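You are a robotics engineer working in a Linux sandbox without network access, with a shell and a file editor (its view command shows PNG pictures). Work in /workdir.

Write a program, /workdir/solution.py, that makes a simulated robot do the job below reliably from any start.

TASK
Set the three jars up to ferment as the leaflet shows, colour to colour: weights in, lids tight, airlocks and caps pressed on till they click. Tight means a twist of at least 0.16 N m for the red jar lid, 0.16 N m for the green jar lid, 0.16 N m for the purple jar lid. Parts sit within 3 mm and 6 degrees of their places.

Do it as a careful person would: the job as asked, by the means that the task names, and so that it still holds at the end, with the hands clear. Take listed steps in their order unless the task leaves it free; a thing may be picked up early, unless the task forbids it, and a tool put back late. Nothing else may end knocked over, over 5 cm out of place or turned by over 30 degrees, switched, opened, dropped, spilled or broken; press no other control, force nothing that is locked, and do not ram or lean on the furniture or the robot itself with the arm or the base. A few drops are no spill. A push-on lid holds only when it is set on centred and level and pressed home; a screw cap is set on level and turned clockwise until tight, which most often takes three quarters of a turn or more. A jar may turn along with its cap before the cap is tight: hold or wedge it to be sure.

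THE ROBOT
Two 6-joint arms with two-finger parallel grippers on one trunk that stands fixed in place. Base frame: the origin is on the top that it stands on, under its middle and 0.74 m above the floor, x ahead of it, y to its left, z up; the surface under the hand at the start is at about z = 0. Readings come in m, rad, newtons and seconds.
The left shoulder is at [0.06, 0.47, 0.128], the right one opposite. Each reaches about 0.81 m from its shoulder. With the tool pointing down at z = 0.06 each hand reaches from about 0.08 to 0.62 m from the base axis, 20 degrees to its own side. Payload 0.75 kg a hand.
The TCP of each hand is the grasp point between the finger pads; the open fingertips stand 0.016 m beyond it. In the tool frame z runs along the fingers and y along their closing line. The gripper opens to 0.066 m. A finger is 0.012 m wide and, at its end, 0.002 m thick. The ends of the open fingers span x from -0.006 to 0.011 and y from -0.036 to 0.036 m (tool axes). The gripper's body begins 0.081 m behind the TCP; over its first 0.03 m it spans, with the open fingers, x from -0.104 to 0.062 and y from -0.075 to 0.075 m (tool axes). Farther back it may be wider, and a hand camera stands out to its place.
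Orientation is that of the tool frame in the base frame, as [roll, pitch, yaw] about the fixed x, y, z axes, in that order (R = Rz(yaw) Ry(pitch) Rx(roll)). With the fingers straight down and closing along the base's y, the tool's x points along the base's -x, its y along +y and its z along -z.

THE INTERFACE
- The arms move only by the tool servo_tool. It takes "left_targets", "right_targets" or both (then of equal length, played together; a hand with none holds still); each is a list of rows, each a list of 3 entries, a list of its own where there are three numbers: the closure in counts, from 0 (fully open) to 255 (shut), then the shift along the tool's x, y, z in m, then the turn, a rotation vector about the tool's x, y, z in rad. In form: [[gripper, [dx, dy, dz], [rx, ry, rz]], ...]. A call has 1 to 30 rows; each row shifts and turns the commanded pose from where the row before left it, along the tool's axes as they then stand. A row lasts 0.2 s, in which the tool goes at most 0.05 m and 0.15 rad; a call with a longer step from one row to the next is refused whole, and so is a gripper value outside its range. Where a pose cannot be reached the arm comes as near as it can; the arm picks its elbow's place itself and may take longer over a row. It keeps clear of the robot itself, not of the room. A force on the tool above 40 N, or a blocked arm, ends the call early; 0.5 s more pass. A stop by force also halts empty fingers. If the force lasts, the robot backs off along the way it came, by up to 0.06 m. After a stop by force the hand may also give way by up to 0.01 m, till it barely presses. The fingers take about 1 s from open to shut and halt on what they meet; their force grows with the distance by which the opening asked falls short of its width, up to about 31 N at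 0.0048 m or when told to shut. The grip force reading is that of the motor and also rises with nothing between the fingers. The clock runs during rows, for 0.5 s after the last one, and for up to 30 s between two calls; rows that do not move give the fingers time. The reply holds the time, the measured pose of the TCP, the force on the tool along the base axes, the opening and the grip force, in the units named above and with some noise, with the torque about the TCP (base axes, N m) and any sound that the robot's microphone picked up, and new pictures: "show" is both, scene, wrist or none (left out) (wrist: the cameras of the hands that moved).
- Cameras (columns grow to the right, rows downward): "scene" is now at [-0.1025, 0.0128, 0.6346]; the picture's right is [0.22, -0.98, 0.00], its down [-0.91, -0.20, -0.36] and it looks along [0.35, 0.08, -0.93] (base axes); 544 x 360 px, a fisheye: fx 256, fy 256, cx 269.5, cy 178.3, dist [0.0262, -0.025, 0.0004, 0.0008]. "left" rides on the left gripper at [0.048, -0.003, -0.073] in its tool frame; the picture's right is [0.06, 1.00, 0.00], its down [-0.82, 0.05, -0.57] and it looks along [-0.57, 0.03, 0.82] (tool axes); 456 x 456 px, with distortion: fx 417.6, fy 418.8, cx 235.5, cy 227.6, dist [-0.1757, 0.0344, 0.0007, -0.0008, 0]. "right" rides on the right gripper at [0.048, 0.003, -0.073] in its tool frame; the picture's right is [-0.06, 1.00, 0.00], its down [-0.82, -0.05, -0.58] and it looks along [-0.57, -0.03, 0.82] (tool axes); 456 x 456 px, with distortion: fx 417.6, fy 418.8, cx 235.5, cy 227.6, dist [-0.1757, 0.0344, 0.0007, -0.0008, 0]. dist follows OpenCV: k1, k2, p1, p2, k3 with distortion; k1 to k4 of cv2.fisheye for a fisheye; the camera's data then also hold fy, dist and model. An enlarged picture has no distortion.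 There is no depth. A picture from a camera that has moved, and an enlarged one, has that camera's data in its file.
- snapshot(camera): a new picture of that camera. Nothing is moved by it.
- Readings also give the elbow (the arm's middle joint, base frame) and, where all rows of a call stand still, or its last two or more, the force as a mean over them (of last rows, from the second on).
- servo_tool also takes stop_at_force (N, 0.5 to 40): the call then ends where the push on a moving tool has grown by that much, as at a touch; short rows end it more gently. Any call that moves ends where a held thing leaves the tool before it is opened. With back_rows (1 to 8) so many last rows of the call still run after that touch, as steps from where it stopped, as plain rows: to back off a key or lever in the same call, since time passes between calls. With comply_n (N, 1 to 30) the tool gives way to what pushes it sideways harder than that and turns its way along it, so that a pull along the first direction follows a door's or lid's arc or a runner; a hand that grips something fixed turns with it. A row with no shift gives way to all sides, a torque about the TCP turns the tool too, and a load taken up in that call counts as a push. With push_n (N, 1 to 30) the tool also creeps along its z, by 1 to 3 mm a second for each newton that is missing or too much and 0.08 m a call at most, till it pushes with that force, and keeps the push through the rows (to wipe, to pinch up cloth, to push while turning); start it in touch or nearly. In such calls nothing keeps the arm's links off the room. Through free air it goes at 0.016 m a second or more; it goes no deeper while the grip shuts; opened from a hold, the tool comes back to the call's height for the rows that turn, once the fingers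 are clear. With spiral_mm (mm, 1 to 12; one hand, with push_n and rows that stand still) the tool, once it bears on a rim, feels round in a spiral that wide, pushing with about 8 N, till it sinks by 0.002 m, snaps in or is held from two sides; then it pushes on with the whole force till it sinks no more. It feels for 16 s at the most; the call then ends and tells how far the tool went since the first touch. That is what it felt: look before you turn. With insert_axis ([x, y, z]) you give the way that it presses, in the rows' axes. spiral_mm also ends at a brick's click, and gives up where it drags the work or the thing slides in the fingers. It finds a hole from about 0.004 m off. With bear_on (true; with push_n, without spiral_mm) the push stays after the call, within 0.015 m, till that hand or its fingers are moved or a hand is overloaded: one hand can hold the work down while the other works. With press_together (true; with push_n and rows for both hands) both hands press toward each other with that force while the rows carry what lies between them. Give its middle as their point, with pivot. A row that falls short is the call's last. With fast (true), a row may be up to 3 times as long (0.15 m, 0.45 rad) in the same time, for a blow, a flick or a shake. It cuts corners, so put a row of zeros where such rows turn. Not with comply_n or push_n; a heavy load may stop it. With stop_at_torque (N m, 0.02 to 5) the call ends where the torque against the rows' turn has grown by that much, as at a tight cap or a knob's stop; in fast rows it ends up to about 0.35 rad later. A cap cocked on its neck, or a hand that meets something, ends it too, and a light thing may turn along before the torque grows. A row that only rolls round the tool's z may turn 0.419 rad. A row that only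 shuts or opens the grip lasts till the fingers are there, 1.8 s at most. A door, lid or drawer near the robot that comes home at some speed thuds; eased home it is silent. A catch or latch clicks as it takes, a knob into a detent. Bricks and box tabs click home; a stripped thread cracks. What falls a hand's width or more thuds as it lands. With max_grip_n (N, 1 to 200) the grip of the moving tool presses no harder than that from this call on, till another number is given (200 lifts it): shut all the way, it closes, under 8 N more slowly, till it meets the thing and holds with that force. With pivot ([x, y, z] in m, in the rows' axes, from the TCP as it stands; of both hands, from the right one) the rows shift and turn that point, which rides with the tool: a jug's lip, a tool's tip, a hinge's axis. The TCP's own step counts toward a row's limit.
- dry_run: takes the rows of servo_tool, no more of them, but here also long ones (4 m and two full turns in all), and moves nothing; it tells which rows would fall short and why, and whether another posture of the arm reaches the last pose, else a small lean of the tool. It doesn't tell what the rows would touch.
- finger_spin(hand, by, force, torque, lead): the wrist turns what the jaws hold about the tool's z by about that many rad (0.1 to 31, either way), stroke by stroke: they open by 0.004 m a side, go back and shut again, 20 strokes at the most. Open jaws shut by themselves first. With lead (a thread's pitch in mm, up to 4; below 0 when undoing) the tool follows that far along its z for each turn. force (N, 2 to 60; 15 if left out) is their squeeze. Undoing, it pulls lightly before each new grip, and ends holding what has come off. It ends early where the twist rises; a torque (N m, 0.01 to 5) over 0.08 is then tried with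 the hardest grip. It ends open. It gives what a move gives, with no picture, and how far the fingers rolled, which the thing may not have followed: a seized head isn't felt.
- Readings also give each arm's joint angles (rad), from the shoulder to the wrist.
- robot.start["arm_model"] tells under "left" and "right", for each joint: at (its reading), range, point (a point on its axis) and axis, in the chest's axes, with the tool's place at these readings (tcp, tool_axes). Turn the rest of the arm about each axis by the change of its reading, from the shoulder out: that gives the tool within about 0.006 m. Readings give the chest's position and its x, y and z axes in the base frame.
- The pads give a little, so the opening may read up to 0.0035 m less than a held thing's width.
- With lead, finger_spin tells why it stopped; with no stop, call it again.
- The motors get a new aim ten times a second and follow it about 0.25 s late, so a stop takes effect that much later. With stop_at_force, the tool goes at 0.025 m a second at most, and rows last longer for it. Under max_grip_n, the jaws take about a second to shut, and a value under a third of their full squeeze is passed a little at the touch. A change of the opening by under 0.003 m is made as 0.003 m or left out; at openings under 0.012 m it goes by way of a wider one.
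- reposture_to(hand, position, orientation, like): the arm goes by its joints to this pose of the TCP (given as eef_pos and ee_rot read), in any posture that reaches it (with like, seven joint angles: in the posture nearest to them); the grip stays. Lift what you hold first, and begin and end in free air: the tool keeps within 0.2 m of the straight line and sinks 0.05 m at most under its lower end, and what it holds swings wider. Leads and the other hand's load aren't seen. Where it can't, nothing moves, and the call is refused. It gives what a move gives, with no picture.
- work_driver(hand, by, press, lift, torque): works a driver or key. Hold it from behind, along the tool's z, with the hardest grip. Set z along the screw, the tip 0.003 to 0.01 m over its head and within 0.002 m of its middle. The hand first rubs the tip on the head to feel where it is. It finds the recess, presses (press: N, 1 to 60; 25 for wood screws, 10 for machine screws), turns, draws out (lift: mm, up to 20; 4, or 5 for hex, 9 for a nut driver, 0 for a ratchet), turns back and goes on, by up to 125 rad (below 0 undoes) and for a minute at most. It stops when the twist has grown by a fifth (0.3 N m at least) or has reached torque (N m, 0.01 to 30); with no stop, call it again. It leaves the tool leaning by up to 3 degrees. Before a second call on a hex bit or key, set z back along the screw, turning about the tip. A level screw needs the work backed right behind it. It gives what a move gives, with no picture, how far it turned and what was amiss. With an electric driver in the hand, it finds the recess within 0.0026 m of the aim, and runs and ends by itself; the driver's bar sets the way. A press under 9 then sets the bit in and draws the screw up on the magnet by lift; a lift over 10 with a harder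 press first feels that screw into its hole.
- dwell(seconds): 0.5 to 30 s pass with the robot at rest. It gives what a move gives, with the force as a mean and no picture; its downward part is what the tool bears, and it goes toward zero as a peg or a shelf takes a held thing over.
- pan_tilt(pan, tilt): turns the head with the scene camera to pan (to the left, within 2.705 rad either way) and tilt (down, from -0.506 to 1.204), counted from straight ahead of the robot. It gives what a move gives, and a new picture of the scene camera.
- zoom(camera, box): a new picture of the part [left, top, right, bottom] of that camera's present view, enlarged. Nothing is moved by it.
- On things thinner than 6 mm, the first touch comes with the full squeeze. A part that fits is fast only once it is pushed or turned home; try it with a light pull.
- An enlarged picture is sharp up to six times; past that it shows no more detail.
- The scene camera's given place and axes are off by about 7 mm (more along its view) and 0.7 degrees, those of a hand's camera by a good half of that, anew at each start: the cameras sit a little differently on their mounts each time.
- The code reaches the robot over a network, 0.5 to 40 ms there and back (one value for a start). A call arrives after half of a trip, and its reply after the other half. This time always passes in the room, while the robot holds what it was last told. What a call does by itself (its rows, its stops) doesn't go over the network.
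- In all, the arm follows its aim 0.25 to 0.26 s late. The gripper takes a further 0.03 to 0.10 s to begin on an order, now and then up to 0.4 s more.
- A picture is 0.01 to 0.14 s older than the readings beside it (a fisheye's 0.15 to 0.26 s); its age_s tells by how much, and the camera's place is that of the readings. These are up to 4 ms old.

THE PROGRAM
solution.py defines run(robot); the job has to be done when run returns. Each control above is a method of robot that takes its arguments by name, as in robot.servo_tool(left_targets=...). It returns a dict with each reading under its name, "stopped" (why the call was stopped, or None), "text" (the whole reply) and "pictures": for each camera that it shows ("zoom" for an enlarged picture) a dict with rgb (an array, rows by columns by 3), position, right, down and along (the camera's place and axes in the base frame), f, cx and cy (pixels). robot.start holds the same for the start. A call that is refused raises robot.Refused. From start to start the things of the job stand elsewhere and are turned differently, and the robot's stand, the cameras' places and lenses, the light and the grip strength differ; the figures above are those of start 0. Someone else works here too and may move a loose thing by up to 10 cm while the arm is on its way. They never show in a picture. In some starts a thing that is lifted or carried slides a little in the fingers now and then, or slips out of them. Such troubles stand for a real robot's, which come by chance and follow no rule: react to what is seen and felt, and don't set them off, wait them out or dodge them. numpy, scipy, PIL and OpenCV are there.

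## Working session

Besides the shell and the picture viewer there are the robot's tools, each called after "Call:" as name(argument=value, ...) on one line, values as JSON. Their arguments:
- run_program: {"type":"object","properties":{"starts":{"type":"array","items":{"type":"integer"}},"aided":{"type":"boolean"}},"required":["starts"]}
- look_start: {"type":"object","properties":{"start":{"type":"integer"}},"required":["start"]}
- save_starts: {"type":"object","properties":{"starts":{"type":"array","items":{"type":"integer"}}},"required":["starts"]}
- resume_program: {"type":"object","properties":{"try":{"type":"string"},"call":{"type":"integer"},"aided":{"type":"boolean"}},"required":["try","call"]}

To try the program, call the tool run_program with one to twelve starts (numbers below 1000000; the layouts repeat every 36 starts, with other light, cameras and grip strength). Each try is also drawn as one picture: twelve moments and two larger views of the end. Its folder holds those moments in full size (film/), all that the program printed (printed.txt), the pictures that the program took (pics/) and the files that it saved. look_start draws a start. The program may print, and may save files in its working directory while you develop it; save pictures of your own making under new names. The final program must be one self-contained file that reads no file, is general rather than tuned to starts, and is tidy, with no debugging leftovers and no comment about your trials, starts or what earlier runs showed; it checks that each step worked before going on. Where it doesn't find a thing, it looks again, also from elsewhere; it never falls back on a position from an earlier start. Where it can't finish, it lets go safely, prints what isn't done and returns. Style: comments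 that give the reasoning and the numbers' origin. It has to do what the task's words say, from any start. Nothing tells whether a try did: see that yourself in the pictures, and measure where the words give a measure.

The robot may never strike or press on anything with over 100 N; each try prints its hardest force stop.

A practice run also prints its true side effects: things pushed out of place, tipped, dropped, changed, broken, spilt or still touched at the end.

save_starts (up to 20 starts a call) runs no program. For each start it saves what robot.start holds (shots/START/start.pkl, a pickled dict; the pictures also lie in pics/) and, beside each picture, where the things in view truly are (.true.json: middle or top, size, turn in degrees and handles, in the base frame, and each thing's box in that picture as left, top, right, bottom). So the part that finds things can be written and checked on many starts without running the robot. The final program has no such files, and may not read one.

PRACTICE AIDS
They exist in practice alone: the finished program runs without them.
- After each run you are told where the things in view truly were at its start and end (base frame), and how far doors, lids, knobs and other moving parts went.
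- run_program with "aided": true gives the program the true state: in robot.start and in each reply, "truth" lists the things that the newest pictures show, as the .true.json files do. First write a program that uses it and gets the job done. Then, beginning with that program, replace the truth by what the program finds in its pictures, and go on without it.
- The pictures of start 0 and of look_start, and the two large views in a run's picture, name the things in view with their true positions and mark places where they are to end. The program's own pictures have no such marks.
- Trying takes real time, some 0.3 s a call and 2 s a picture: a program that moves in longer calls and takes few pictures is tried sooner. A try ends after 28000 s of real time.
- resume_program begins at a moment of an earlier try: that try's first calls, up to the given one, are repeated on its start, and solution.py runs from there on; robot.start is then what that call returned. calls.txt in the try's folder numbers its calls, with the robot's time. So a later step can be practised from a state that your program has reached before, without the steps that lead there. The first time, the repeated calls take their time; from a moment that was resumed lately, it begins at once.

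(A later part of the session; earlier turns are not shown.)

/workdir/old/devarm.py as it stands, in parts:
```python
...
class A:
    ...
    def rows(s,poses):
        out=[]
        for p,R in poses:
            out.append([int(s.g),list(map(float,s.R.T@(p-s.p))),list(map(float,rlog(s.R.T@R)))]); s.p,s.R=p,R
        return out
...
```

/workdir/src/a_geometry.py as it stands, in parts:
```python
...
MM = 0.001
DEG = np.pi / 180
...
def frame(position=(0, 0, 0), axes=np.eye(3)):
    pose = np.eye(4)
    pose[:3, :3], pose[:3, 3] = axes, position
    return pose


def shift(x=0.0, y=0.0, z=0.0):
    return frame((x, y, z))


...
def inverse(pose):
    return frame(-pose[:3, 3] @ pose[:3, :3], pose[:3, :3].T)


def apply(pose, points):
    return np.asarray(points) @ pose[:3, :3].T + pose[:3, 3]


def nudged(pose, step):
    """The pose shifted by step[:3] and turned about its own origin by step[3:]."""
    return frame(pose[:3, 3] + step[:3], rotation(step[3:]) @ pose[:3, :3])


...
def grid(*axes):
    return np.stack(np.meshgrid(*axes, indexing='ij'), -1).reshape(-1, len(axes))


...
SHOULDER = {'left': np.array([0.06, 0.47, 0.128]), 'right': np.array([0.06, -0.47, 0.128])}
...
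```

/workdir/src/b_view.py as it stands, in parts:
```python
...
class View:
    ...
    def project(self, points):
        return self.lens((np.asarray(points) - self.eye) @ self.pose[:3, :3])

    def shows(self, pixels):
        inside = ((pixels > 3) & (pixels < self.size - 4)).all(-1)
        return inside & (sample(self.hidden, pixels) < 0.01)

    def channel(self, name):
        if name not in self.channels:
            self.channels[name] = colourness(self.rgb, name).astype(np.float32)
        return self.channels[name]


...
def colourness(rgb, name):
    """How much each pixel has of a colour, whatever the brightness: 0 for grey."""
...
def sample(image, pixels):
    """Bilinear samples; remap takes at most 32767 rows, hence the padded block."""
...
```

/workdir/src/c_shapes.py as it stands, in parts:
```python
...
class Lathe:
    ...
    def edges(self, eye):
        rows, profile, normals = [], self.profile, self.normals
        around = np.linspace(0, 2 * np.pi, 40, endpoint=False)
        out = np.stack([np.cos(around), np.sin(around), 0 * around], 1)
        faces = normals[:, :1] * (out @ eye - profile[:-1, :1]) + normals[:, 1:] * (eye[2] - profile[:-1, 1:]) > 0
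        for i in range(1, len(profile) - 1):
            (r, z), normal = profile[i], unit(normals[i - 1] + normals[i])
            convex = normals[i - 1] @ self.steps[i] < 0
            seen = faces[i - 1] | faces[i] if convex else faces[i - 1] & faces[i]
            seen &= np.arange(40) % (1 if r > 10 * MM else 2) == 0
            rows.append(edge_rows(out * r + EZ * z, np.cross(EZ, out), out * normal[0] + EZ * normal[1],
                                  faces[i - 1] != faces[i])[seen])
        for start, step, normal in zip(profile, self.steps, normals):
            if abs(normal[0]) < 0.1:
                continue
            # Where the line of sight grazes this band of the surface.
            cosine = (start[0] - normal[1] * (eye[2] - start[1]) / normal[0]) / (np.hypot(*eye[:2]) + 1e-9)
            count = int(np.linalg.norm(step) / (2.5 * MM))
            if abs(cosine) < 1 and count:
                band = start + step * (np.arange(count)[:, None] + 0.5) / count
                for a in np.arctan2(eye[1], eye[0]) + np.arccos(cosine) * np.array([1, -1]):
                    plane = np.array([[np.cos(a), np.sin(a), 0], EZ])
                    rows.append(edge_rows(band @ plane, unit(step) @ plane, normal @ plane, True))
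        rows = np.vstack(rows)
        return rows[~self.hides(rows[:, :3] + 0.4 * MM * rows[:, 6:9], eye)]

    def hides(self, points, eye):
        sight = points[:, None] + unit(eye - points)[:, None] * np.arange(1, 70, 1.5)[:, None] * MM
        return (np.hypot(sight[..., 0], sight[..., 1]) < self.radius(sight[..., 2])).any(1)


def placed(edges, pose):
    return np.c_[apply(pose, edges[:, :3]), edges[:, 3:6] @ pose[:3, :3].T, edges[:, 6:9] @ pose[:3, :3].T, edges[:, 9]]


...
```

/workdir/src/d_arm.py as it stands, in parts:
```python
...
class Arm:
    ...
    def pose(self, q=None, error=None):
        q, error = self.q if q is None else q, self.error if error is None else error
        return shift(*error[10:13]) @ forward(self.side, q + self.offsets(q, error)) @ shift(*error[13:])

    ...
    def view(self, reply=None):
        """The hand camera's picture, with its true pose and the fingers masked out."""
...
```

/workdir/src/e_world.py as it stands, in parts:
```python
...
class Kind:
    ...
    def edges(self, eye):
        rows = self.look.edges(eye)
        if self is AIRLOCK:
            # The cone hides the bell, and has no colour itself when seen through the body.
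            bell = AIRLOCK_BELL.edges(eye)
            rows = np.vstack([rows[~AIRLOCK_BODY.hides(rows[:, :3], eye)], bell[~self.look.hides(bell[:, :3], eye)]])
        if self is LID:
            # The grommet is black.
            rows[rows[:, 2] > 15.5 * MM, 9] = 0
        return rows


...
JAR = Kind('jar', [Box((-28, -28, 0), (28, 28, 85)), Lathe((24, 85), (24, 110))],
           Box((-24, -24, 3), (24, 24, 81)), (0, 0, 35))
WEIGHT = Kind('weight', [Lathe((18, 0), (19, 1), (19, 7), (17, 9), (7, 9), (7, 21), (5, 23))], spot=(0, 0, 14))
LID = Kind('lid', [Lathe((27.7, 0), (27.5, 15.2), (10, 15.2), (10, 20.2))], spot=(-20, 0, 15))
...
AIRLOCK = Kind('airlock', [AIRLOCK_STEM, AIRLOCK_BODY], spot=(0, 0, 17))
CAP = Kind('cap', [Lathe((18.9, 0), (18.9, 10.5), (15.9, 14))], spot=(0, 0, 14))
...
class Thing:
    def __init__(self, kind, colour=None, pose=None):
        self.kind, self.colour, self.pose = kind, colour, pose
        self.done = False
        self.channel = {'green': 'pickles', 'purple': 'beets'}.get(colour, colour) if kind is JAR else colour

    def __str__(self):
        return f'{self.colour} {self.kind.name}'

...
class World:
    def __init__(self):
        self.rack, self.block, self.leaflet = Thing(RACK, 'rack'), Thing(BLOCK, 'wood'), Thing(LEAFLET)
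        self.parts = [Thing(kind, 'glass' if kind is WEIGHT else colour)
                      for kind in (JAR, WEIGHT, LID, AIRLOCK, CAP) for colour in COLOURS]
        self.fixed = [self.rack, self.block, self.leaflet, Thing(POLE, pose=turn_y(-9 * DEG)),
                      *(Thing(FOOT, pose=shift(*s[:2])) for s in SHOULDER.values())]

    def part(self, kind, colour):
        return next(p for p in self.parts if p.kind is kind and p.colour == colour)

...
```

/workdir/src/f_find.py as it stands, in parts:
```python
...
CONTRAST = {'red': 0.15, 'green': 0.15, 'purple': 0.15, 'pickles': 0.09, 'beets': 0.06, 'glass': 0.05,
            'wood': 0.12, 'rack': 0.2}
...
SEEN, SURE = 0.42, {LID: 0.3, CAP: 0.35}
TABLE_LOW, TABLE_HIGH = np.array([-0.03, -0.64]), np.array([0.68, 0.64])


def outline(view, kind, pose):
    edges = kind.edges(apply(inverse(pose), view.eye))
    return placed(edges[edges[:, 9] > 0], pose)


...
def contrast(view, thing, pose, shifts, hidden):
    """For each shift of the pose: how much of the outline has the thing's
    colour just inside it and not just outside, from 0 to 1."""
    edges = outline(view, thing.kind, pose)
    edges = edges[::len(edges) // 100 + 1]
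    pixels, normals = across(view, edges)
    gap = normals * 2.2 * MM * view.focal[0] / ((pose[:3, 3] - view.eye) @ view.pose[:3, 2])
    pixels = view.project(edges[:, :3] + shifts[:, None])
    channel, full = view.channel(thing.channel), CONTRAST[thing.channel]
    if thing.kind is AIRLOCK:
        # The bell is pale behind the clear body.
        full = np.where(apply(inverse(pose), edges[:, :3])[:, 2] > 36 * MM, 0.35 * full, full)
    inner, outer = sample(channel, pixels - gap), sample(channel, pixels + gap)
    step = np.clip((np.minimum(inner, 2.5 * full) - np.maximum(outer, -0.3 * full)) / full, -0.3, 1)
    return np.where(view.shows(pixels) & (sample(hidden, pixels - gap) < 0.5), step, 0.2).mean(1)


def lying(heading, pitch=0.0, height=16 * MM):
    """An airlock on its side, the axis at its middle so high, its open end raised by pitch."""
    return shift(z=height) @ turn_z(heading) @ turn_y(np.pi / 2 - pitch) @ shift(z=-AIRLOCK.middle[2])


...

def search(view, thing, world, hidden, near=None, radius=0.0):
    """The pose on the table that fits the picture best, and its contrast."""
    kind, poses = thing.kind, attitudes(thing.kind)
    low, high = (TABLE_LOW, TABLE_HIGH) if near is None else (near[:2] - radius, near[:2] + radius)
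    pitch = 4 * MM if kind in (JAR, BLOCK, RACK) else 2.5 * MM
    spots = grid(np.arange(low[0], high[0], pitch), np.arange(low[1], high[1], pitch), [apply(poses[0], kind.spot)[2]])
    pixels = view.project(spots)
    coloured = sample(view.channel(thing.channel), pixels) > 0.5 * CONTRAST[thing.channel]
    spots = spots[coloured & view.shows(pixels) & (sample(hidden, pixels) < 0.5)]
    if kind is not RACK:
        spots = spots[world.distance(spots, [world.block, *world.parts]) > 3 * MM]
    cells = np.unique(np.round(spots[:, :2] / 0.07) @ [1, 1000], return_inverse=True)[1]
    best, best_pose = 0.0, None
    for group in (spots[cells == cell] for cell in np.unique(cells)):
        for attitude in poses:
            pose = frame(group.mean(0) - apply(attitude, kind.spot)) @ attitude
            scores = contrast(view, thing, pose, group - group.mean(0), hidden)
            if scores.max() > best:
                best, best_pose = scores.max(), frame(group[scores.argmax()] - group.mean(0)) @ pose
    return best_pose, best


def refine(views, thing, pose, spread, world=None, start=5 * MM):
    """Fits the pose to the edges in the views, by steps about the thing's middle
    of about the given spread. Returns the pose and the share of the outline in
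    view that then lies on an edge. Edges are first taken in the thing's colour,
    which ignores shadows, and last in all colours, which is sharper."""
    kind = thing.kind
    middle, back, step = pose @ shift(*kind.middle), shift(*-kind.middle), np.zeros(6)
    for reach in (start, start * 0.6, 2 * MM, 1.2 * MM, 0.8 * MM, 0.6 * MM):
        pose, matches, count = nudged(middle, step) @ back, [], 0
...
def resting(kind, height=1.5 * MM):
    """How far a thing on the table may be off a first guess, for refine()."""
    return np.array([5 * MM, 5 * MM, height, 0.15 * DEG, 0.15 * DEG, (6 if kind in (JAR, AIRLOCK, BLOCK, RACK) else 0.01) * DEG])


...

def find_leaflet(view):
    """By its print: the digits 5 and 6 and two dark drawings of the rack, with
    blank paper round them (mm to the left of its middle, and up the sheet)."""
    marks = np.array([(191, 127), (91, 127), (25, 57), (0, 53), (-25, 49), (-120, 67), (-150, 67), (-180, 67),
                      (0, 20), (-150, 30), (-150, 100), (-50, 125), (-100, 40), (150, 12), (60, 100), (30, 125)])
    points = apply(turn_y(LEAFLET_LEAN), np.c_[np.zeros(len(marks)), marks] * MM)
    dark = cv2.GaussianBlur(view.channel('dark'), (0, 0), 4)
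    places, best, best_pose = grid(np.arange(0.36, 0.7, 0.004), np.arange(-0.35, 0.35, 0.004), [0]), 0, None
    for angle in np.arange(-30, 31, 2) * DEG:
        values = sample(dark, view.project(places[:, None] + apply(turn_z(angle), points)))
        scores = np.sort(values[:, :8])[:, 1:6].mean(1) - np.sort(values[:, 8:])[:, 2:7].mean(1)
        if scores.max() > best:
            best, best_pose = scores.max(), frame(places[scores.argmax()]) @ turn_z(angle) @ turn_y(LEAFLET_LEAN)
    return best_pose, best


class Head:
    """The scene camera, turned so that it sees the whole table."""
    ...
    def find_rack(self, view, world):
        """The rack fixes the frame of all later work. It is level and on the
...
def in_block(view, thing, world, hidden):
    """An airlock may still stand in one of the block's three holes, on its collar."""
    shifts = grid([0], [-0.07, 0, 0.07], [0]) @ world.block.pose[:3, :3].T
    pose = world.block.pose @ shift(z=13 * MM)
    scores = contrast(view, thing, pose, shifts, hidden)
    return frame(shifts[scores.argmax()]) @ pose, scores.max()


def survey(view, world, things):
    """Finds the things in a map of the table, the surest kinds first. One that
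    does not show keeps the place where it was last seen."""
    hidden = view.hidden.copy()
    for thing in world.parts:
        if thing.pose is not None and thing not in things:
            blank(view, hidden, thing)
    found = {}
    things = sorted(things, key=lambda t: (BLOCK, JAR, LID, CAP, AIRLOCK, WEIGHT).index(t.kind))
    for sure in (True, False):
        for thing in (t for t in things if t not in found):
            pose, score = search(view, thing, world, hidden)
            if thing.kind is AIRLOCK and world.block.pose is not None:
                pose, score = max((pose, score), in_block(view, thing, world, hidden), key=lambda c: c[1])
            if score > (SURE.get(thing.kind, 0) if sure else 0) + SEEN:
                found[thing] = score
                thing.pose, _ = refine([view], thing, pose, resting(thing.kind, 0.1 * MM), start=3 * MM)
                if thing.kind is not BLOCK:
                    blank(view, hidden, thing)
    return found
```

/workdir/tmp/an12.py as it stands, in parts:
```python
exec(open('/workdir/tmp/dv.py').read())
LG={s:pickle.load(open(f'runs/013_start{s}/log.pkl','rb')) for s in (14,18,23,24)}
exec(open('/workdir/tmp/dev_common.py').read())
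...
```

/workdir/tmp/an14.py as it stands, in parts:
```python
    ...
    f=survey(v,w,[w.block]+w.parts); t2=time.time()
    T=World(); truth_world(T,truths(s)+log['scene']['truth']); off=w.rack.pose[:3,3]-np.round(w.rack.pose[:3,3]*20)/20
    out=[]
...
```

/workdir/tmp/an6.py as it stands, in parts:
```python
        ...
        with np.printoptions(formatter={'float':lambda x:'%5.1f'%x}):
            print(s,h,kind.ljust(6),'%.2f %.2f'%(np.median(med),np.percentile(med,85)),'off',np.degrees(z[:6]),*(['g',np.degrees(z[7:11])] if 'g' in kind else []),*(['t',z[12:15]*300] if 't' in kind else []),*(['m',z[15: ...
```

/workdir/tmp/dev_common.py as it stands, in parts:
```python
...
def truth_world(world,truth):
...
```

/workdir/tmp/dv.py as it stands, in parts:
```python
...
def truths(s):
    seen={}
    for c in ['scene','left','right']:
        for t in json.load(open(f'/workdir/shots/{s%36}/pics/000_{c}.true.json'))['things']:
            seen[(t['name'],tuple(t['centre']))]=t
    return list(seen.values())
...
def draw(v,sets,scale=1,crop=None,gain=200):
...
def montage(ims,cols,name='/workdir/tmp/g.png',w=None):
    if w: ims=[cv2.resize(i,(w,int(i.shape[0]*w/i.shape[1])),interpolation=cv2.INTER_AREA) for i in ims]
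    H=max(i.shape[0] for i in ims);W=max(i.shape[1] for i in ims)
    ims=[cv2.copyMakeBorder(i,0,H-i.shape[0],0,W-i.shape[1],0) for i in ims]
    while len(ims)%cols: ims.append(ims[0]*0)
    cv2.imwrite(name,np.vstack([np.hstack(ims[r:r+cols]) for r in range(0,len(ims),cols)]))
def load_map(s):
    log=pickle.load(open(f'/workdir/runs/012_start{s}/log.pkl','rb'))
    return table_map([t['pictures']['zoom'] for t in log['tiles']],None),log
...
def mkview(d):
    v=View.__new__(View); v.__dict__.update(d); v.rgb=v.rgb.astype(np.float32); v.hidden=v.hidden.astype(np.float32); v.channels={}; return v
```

```bash
cd /workdir && cat > tmp/an15.py <<'E'
exec(open('/workdir/tmp/dv.py').read()); exec(open('/workdir/tmp/dev_common.py').read())
v,log=load_map(8); w=World(); H=Head.__new__(Head); H.find_rack(v,w); w.leaflet.pose,ls=find_leaflet(v); print(w.rack.pose[:3,3])
f=survey(v,w,[w.block]+w.parts); p=w.part(AIRLOCK,'green'); print(p.middle)
T=World(); truth_world(T,truths(8)+log['scene']['truth']); t=T.part(AIRLOCK,'green').pose[:3,3]; print(t,search(v,p,w,v.hidden,t,0.05)[1])
montage([draw(v,[(v.project(outline(v,p.kind,p.pose)[:,:3]),(0,255,255)) for p in w.fixed[:3]+w.parts if p.pose is not None],0.7,(100,100,1800,1100))],1)
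E
python tmp/an15.py
```

```text
[0.3 0.1 0. ]
[ 0.6 -0.5  0. ]
[ 0.4 -0.   0. ] 0.4239606018319983
```

View /workdir/tmp/g.png

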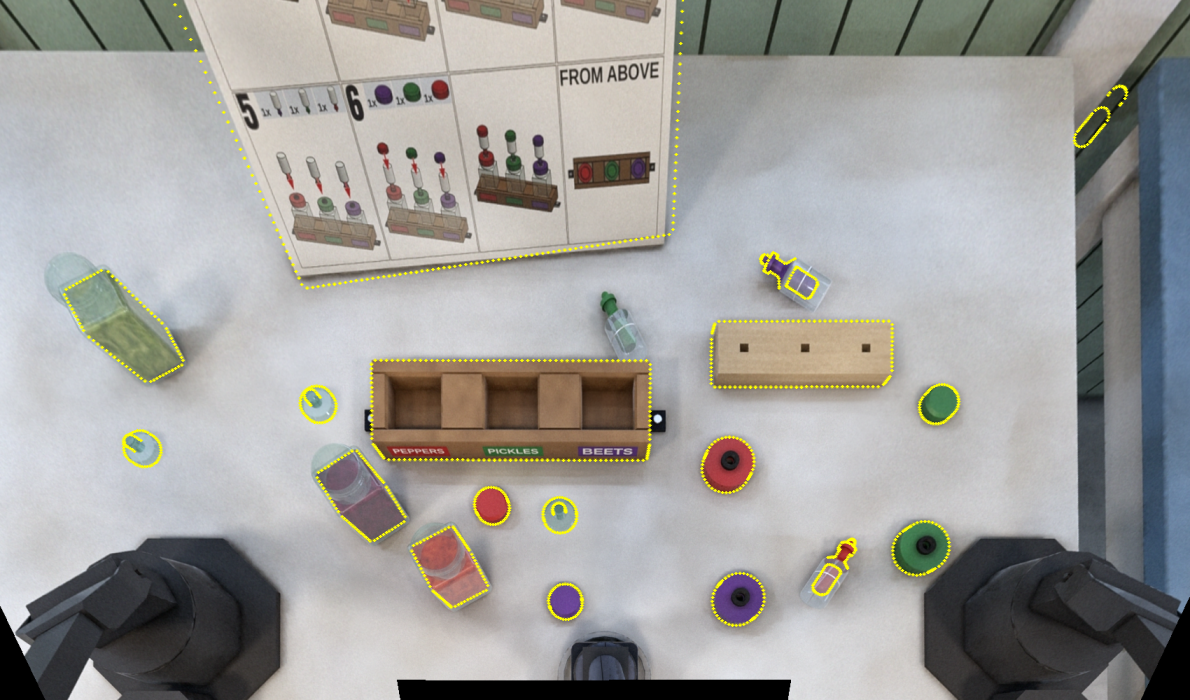

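```bash
cd /workdir && python - <<'E'
p='src/c_shapes.py'; s=open(p).read()
s=s.replace("""        rows = np.vstack(rows)
        return rows[~self.hides(""","""        rows = np.vstack(rows)
        # An edge with more of the shape behind it is no part of the outline.
        rows[:, 9] *= ~self.hides(rows[:, :3] + 1.2 * MM * rows[:, 6:9], 2 * rows[:, :3] - eye)
        return rows[~self.hides(""")
open(p,'w').write(s)
p='src/e_world.py'; s=open(p).read()
s=s.replace("""        if self is LID:
            # The grommet is black.
            rows[rows[:, 2] > 15.5 * MM, 9] = 0
""","")
s=s.replace("""        self.parts = [Thing(kind, 'glass' if kind is WEIGHT else colour)
                      for kind""","""        self.table = np.array([(-0.03, -0.66), (0.7, 0.66)])
        self.parts = [Thing(kind, colour) for kind""")
s=s.replace("""        self.channel = {'green': 'pickles', 'purple': 'beets'}.get(colour, colour) if kind is JAR else colour
""","""        self.channel = {JAR: {'green': 'pickles', 'purple': 'beets'}.get(colour, colour), WEIGHT: 'glass'}.get(kind, colour)
""")
s=s.replace("""        return f'{self.colour} {self.kind.name}'""","""        return f'weight for the {self.colour} jar' if self.kind is WEIGHT else f'{self.colour} {self.kind.name}'""")
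open(p,'w').write(s)
p='src/f_find.py'; s=open(p).read()
s=s.replace("TABLE_LOW, TABLE_HIGH = np.array([-0.03, -0.64]), np.array([0.68, 0.64])\n","")
s=s.replace("""    low, high = (TABLE_LOW, TABLE_HIGH) if near is None else (near[:2] - radius, near[:2] + radius)
""","""    low, high = world.table if near is None else np.clip([near[:2] - radius, near[:2] + radius], *world.table)
""")
s=s.replace("""def find_leaflet(view):""",'''def find_table(view, world):
    """Draws the table's bounds in to where the map stops being white."""
    x, y = np.arange(0.2, 0.75, 0.004), np.arange(-0.72, 0.72, 0.004)
    rgb = sample(view.rgb, view.project(grid(x, y, [0]))).reshape(len(x), len(y), 3)
    white = (rgb.min(2) > 0.6) & (np.ptp(rgb, axis=2) < 0.15)
    off = y[(white[x < 0.6].mean(0) < 0.3) & (np.abs(y) > 0.45)]
    beyond = x[(white[:, np.abs(y) < 0.5].mean(1) < 0.5) & (x > 0.55)]
    world.table[:, 1] = off[off < 0].max(initial=-0.7) + 0.01, off[off > 0].min(initial=0.7) - 0.01
    world.table[1, 0] = beyond.min(initial=0.72) - 0.01


def find_leaflet(view):''')
open(p,'w').write(s)
p='tmp/an14.py'; s=open(p).read()
s=s.replace("w.leaflet.pose,ls=","find_table(v,w); print((w.table.ravel()*100).round(),end=' '); w.leaflet.pose,ls=").replace("np.round(w.rack.pose[:3,3]*20)/20","np.round((w.rack.pose[:3,3]+[0.005,0,0])*20)/20*[1,1,0]")
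open(p,'w').write(s)
E
python tmp/an14.py
```

```text
[ -3. -69.  71.  53.] 2 1+6s leaf 0.57  b100/1 j92/3 j74/2 j51/2 w100/0 w100/3 w100/3 l100/1 l99/1 l100/1 a92/1 a78/1 a79/1 c100/0 c100/0 c100/1
[ -3. -54.  69.  69.] 8 1+17s leaf 0.55  b93/53 j84/46 j80/47 j70/45 w100/48 w100/48 w100/48 l100/49 l100/48 l100/47 a91/48 green airlock MISSING a73/56 c100/48 c100/53 c100/47
[ -3. -64.  71.  64.] 14 1+12s leaf 0.52 [ 3.9 -4.9] b99/2 j76/3 j78/4 j74/4 w100/1 w99/4 w55/1 l100/0 l100/1 l100/1 a92/1 a94/2 a82/4 c75/1 c100/0 c100/0
[ -3. -58.  71.  69.] 18 1+11s leaf 0.57 [ 1.  -7.3] j92/9 j87/6 j51/13 w100/3 w100/4 w100/5 l100/2 l100/1 l100/3 a80/1 a81/4 a85/3 c100/2 c100/11 c100/4
[ -3. -65.  71.  63.] 20 1+9s leaf 0.56  b82/2 j76/1 j77/5 j47/10 w100/2 w100/2 w99/2 l100/1 l99/2 l100/0 a74/8 a77/6 a81/1 red cap MISSING c100/2 c100/2
[ -3. -69.  71.  54.] 23 1+10s leaf 0.52 [ 5.2 -2.3] b98/0 j84/1 j67/1 purple jar MISSING w100/0 w100/0 w82/0 l100/0 l100/1 l62/0 a92/0 a72/0 a78/0 c100/0 c100/0 c100/1
[ -3. -53.  71.  69.] 24 1+10s leaf 0.52 [ 1.  -5.2] b99/1 j78/2 j72/5 j71/2 w100/1 w100/1 w99/2 l100/2 l100/1 l100/1 a87/3 a88/2 a88/0 c100/3 c100/1 c100/2
[ -3. -55.  71.  69.] 26 1+6s leaf 0.56  b83/6 j70/2 j76/5 j72/5 w100/4 w100/3 w100/1 l100/3 l99/1 l99/1 a99/3 a64/3 a47/3 c100/3 c100/2 c100/4
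[ -3. -69.  70.  57.] 28 1+13s leaf 0.52  b91/1 j91/2 j87/3 j65/5 w100/3 w100/4 w100/5 l100/2 l100/1 l100/3 a58/16 a54/2 a84/1 c95/1 c100/2 c100/1
[ -3. -55.  71.  69.] 34 1+7s leaf 0.58  b94/3 j93/4 j86/3 j66/5 w100/2 w100/1 w100/5 l100/6 l100/0 l100/1 a63/30 a98/1 a90/4 c100/2 c100/1 c100/2
```

```bash
cd /workdir && cat > tmp/an15.py <<'E'
exec(open('/workdir/tmp/dv.py').read()); exec(open('/workdir/tmp/dev_common.py').read())
ims=[]
for s,k,c in ((8,AIRLOCK,'green'),(26,AIRLOCK,'purple'),(23,JAR,'purple'),(20,JAR,'purple'),(18,JAR,'purple'),(2,JAR,'purple')):
    v,log=load_map(s); T=World(); truth_world(T,truths(s)+log['scene']['truth'])
    p=T.part(k,c); u=v.project(p.pose[:3,3]+[0,0,0.016 if k is AIRLOCK else 0.045]); w=World()
    pose,sc=search(v,p,w,v.hidden,p.pose[:3,3],0.05); print(s,c,sc)
    R=80 if k is AIRLOCK else 130
    crop=(u[0]-R,u[1]-R,u[0]+R,u[1]+R)
    ims.append(draw(v,[],200/R,crop))
    v.rgb=np.repeat((v.channel(p.channel)*4+0.3)[...,None],3,2); ims.append(draw(v,[(v.project(outline(v,p.kind,pose)[:,:3]),(0,0,255))],200/R,crop))
montage(ims,4)
E
python tmp/an15.py
```

```text
8 green 0.4376999846185174
26 purple 0.5243696298881012
23 purple 0.49060926
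20 purple 0.6035321
18 purple 0.4460813
2 purple 0.46802562
```

View /workdir/tmp/g.png

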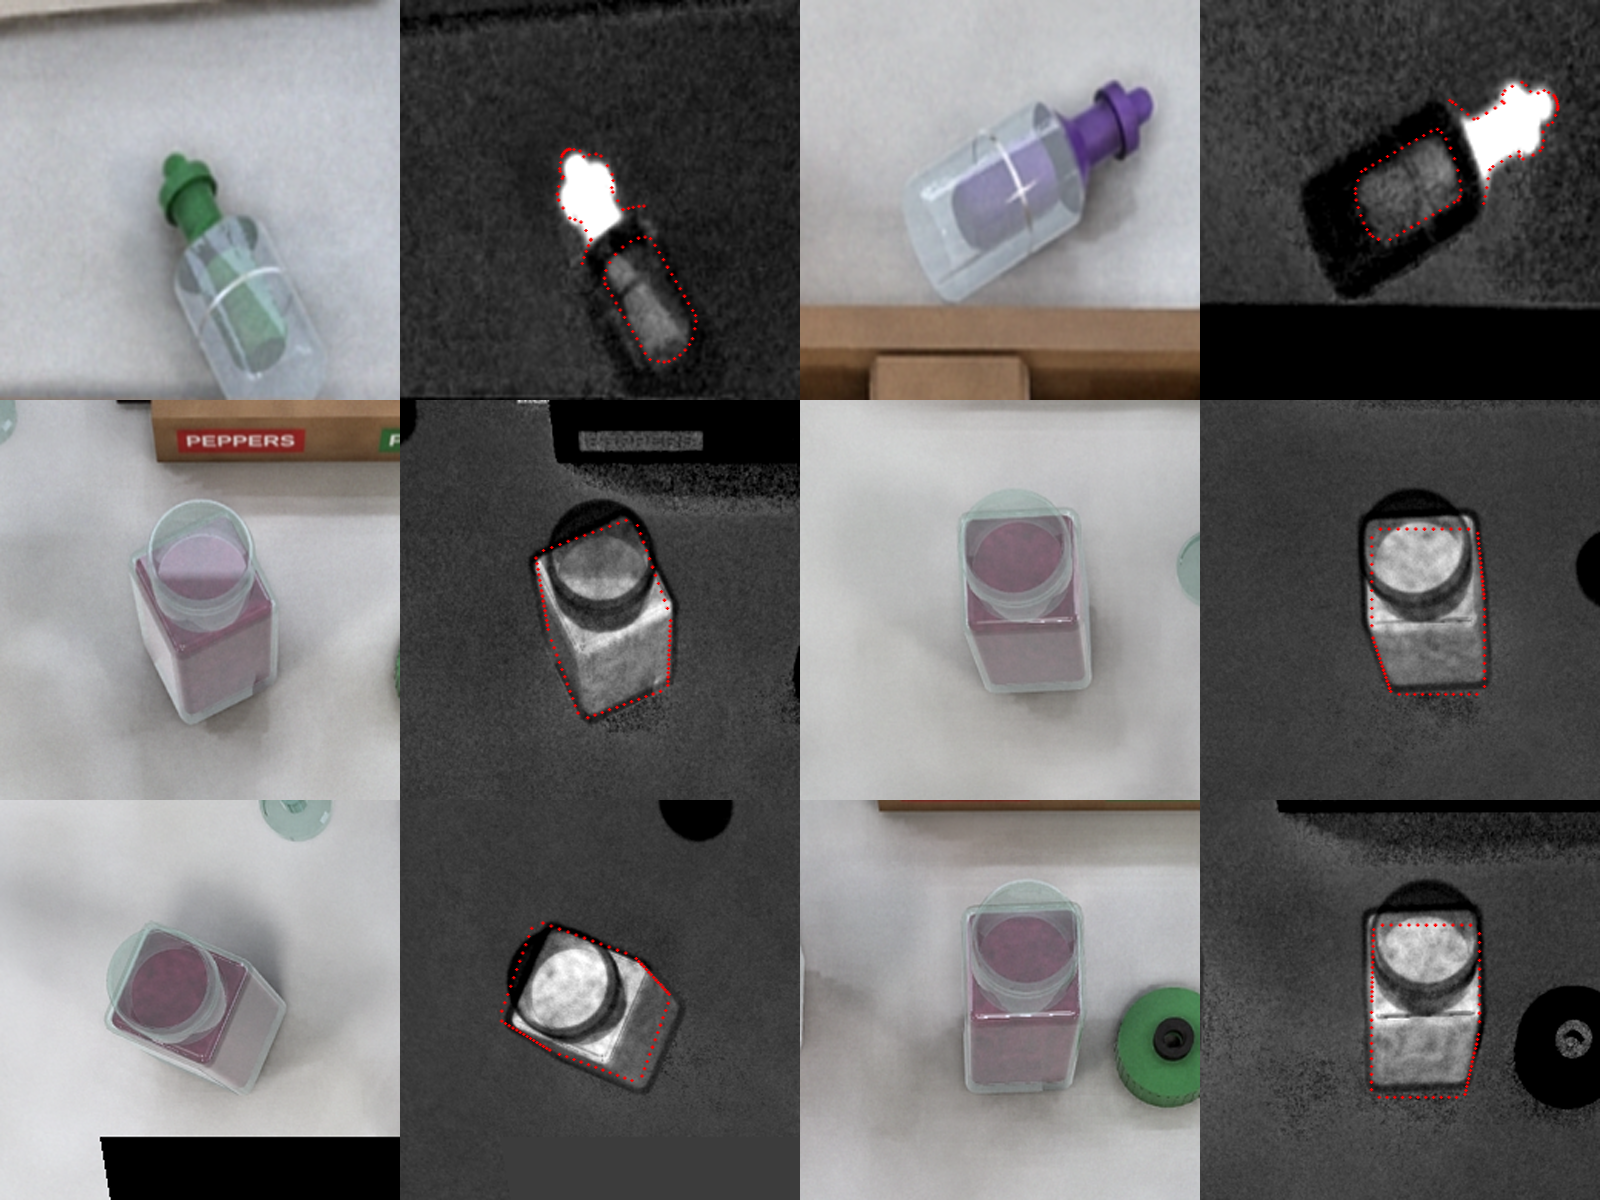

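```bash
cd /workdir && python - <<'E'
p='src/f_find.py'; s=open(p).read()
old=s[s.index("    channel, full = view.channel(thing.channel), CONTRAST"):s.index("def lying(")]
new='''    channel, full, weights = view.channel(thing.channel), CONTRAST[thing.channel], None
    if thing.kind is AIRLOCK:
        # The bell is pale behind the clear body, and counts less.
        bell = apply(inverse(pose), edges[:, :3])[:, 2] > 36 * MM
        full, weights = np.where(bell, 0.3 * full, full), np.where(bell, 0.6, 1)
    inner, outer = sample(channel, pixels - gap), sample(channel, pixels + gap)
    step = np.clip((np.minimum(inner, 2.5 * full) - np.maximum(outer, -0.5 * full)) / full, -0.3, 1)
    return np.average(np.where(view.shows(pixels) & (sample(hidden, pixels - gap) < 0.5), step, 0.2), 1, weights)


'''
s=s.replace(old,new)
old=s[s.index("    best, best_pose = 0.0, None\n    for group"):s.index("def refine(")]
new='''
    def best(pose, shifts):
        scores = contrast(view, thing, pose, shifts, hidden)
        return frame(shifts[scores.argmax()]) @ pose, scores.max()

    def polished(pose):
        steps = np.linspace(-0.75, 0.75, 7) * pitch
        turns = [0] if len(poses) == 1 else np.linspace(-6, 6, 5) * DEG
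        middle = pose @ shift(*kind.spot)
        return highest(best(nudged(middle, np.r_[0, 0, 0, 0, 0, turn]) @ shift(*-kind.spot), grid(steps, steps, [0]))
                       for turn in turns)
    coarse = [highest(best(frame(group.mean(0) - apply(attitude, kind.spot)) @ attitude, group - group.mean(0))
                      for attitude in poses) for group in (spots[cells == cell] for cell in np.unique(cells))]
    return highest(polished(pose) for pose, _ in sorted(coarse, key=lambda c: -c[1])[:3])


'''
s=s.replace(old,new)
s=s.replace("def search(view","def highest(candidates):\n    return max(candidates, key=lambda c: c[1], default=(None, 0.0))\n\n\ndef search(view")
s=s.replace("max((pose, score), in_block(view, thing, world, hidden), key=lambda c: c[1])","highest([(pose, score), in_block(view, thing, world, hidden)])")
open(p,'w').write(s)
E
sed -i 's/Box((-24, -24, 3), (24, 24, 81))/Box((-24.5, -24.5, 3), (24.5, 24.5, 81))/' src/e_world.py; python tmp/an14.py
```

```text
[ -3. -69.  71.  53.] 2 1+8s leaf 0.57  b100/1 j94/3 j78/2 j78/3 w100/0 w100/3 w100/3 l100/1 l100/1 l100/1 a100/1 a89/1 a95/1 c100/0 c100/0 c100/1
[ -3. -54.  69.  69.] 8 1+13s leaf 0.54  b100/53 j97/46 j83/48 j91/45 w100/48 w100/48 w100/48 l100/49 l100/48 l100/47 a97/48 a58/53 a87/56 c100/48 c100/53 c100/47
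[ -3. -64.  71.  64.] 14 1+13s leaf 0.52 [ 3.9 -4.9] b100/2 j93/3 j78/2 j92/2 w100/1 w100/4 w59/1 l100/0 l100/1 l100/1 a97/1 a98/2 a96/4 c76/1 c100/0 c100/0
[ -3. -58.  71.  69.] 18 1+12s leaf 0.57 [ 1.  -7.4] j95/7 j93/5 j54/14 w100/3 w100/4 w100/5 l100/2 l100/1 l100/3 a81/1 a96/4 a99/3 c100/2 c100/11 c100/4
[ -3. -65.  71.  63.] 20 1+12s leaf 0.56  b93/2 j89/0 j83/2 j57/10 w100/2 w100/2 w100/2 l100/1 l100/2 l100/0 a86/8 a77/11 a95/1 red cap MISSING c100/1 c100/2
[ -3. -69.  71.  54.] 23 1+10s leaf 0.52 [ 5.3 -2.3] b100/0 j95/2 j88/2 j69/2 w100/0 w100/0 w80/0 l100/0 l100/1 l62/0 a100/0 a85/0 a85/0 c100/0 c100/0 c100/1
[ -3. -53.  71.  69.] 24 1+10s leaf 0.52 [ 1.  -5.2] b99/1 j91/2 j72/6 j75/3 w100/1 w100/1 w100/2 l100/2 l100/1 l100/1 a91/3 a94/2 a97/0 c100/3 c100/1 c100/2
[ -3. -55.  71.  69.] 26 1+7s leaf 0.56  b88/6 j83/1 j78/5 j71/6 w100/4 w100/3 w100/1 l100/3 l100/1 l99/1 a100/3 a80/4 a71/2 c100/3 c100/2 c100/4
[ -3. -69.  70.  57.] 28 1+11s leaf 0.52  b98/1 j96/3 j91/3 j68/3 w100/3 w100/4 w100/5 l100/2 l100/1 l100/3 a70/16 a71/2 a93/1 c98/1 c100/2 c100/1
[ -3. -55.  71.  69.] 34 1+9s leaf 0.58  b95/3 j98/4 j89/3 j72/5 w100/2 w100/1 w100/5 l100/6 l100/0 l100/1 a70/32 a100/1 a91/4 c100/2 c100/1 c100/2
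```

```bash
cd /workdir && cat > tmp/an17.py <<'E'
exec(open('/workdir/tmp/dv.py').read()); exec(open('/workdir/tmp/dev_common.py').read())
ims=[]; want=sys.argv[1].split(',')
for s in (14,18,23,24):
    log=pickle.load(open(f'runs/013_start{s}/log.pkl','rb'))
    for side in SHOULDER:
        for name,pose,d in log[side]['looks']:
            c,k=name.split()
            if k not in want: continue
            v=mkview(d); kind={x.name:x for x in (JAR,WEIGHT,LID,AIRLOCK,CAP)}[k]; p=Thing(kind,c); w=World(); t=time.time()
            P,sc=search(v,p,w,v.hidden*0,pose[:3,3],0.035)
            if P is None: print(s,name,'none'); continue
            Q,q=refine([v],p,P,resting(kind,3*MM),start=3*MM)
            yaw=(np.arctan2(Q[1,0],Q[0,0])-np.arctan2(pose[1,0],pose[0,0]))/DEG
            print(s,name,'%.2f %.2f'%(sc,q),(apply(Q,kind.middle)-pose[:3,3]-[0,0,0.016 if kind is AIRLOCK else kind.middle[2]])/MM,'%.1f'%((yaw+45)%90-45) if kind is JAR else '','%.1fs'%(time.time()-t))
            e=placed(kind.edges(apply(inverse(Q),v.eye)),Q)
            ims.append(draw(v,[(v.project(e[:,:3]),(0,0,255))],1))
montage(ims[:12],4)
E
python tmp/an17.py jar
```

```text
14 red jar 0.96 0.85 [-0.8 -1.7 -1.2] -0.0 0.1s
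14 green jar 0.93 0.76 [ 1.3 -0.4 -4.7] -0.0 0.1s
14 purple jar 0.81 0.81 [ 0.6 -1.5 -2.4] 0.1 0.1s
18 red jar 0.92 0.82 [ 2. -4. -3.] 0.3 0.1s
18 green jar 0.77 0.95 [ 1.9 -4.  -1.7] 0.3 0.1s
18 purple jar 0.47 0.31 [ 4.7 10.4  0.1] -32.7 0.1s
23 red jar 0.82 1.00 [ 1.8 -0.4 -3.2] 0.4 0.1s
23 green jar 0.79 0.92 [ 1.5  0.1 -4.3] -0.8 0.1s
23 purple jar 0.50 0.68 [ 2.  -0.3 -1.2] 0.2 0.1s
24 red jar 0.79 0.95 [ 0.8  2.3 -2.2] 0.3 0.1s
24 green jar 0.81 0.99 [ 1.   3.6 -2.2] 0.4 0.1s
24 purple jar 0.46 0.38 [-6.7 -3.7 -1.1] -26.1 0.1s
```

View /workdir/tmp/g.png

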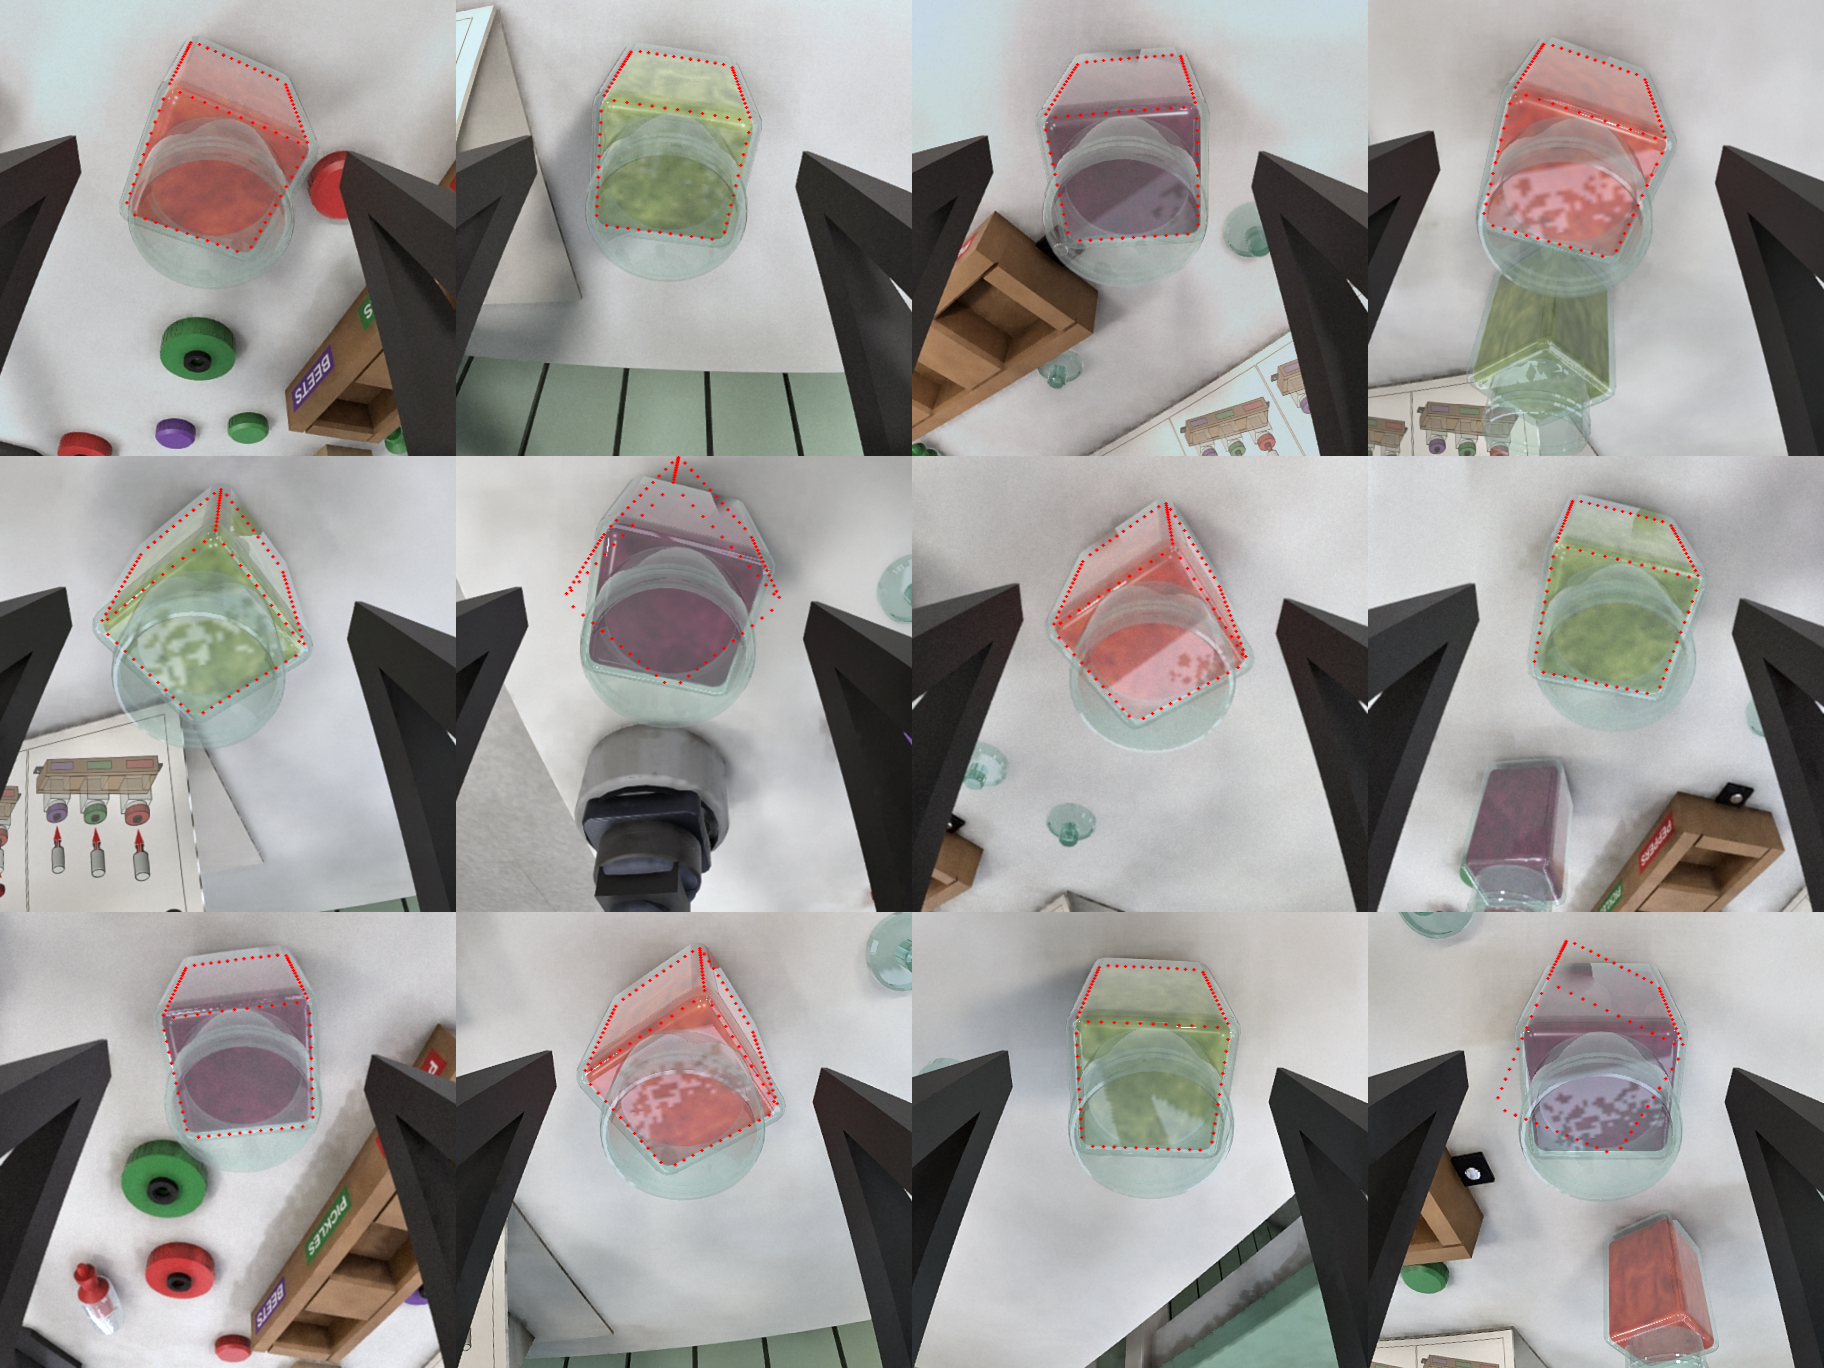

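```bash
cd /workdir && cat > tmp/an18.py <<'E'
exec(open('/workdir/tmp/dv.py').read()); exec(open('/workdir/tmp/dev_common.py').read())
ims=[]
def chans(rgb):
    r,g,b=rgb[...,0],rgb[...,1],rgb[...,2]; top=rgb.max(-1)
    m=((r+b)/2-g-np.maximum(np.abs(r-b)-0.12*top,0))/(top+0.08)
    return [colourness(rgb,'beets'),m,m+0.12*np.clip(0.85-top,0,0.4)]
vs=[]
for s in (14,18,23,24):
    log=pickle.load(open(f'runs/013_start{s}/log.pkl','rb'))
    for name,pose,d in log['left']['looks']:
        if name=='purple jar': vs.append(mkview(d).rgb[:330,60:390])
for s in (18,20):
    v,log=load_map(s); T=World(); truth_world(T,truths(s)+log['scene']['truth']); u=v.project(T.part(JAR,'purple').pose[:3,3]+[0,0,0.045]).astype(int)
    vs.append(v.rgb[u[1]-165:u[1]+165,u[0]-165:u[0]+165])
for k in range(3):
    for rgb in vs: ims.append(np.repeat(np.clip(chans(rgb)[k]*1000+80,0,255).astype(np.uint8)[...,None],3,2))
montage(ims,6,w=300)
E
python tmp/an18.py
```

```text
(no output)
```

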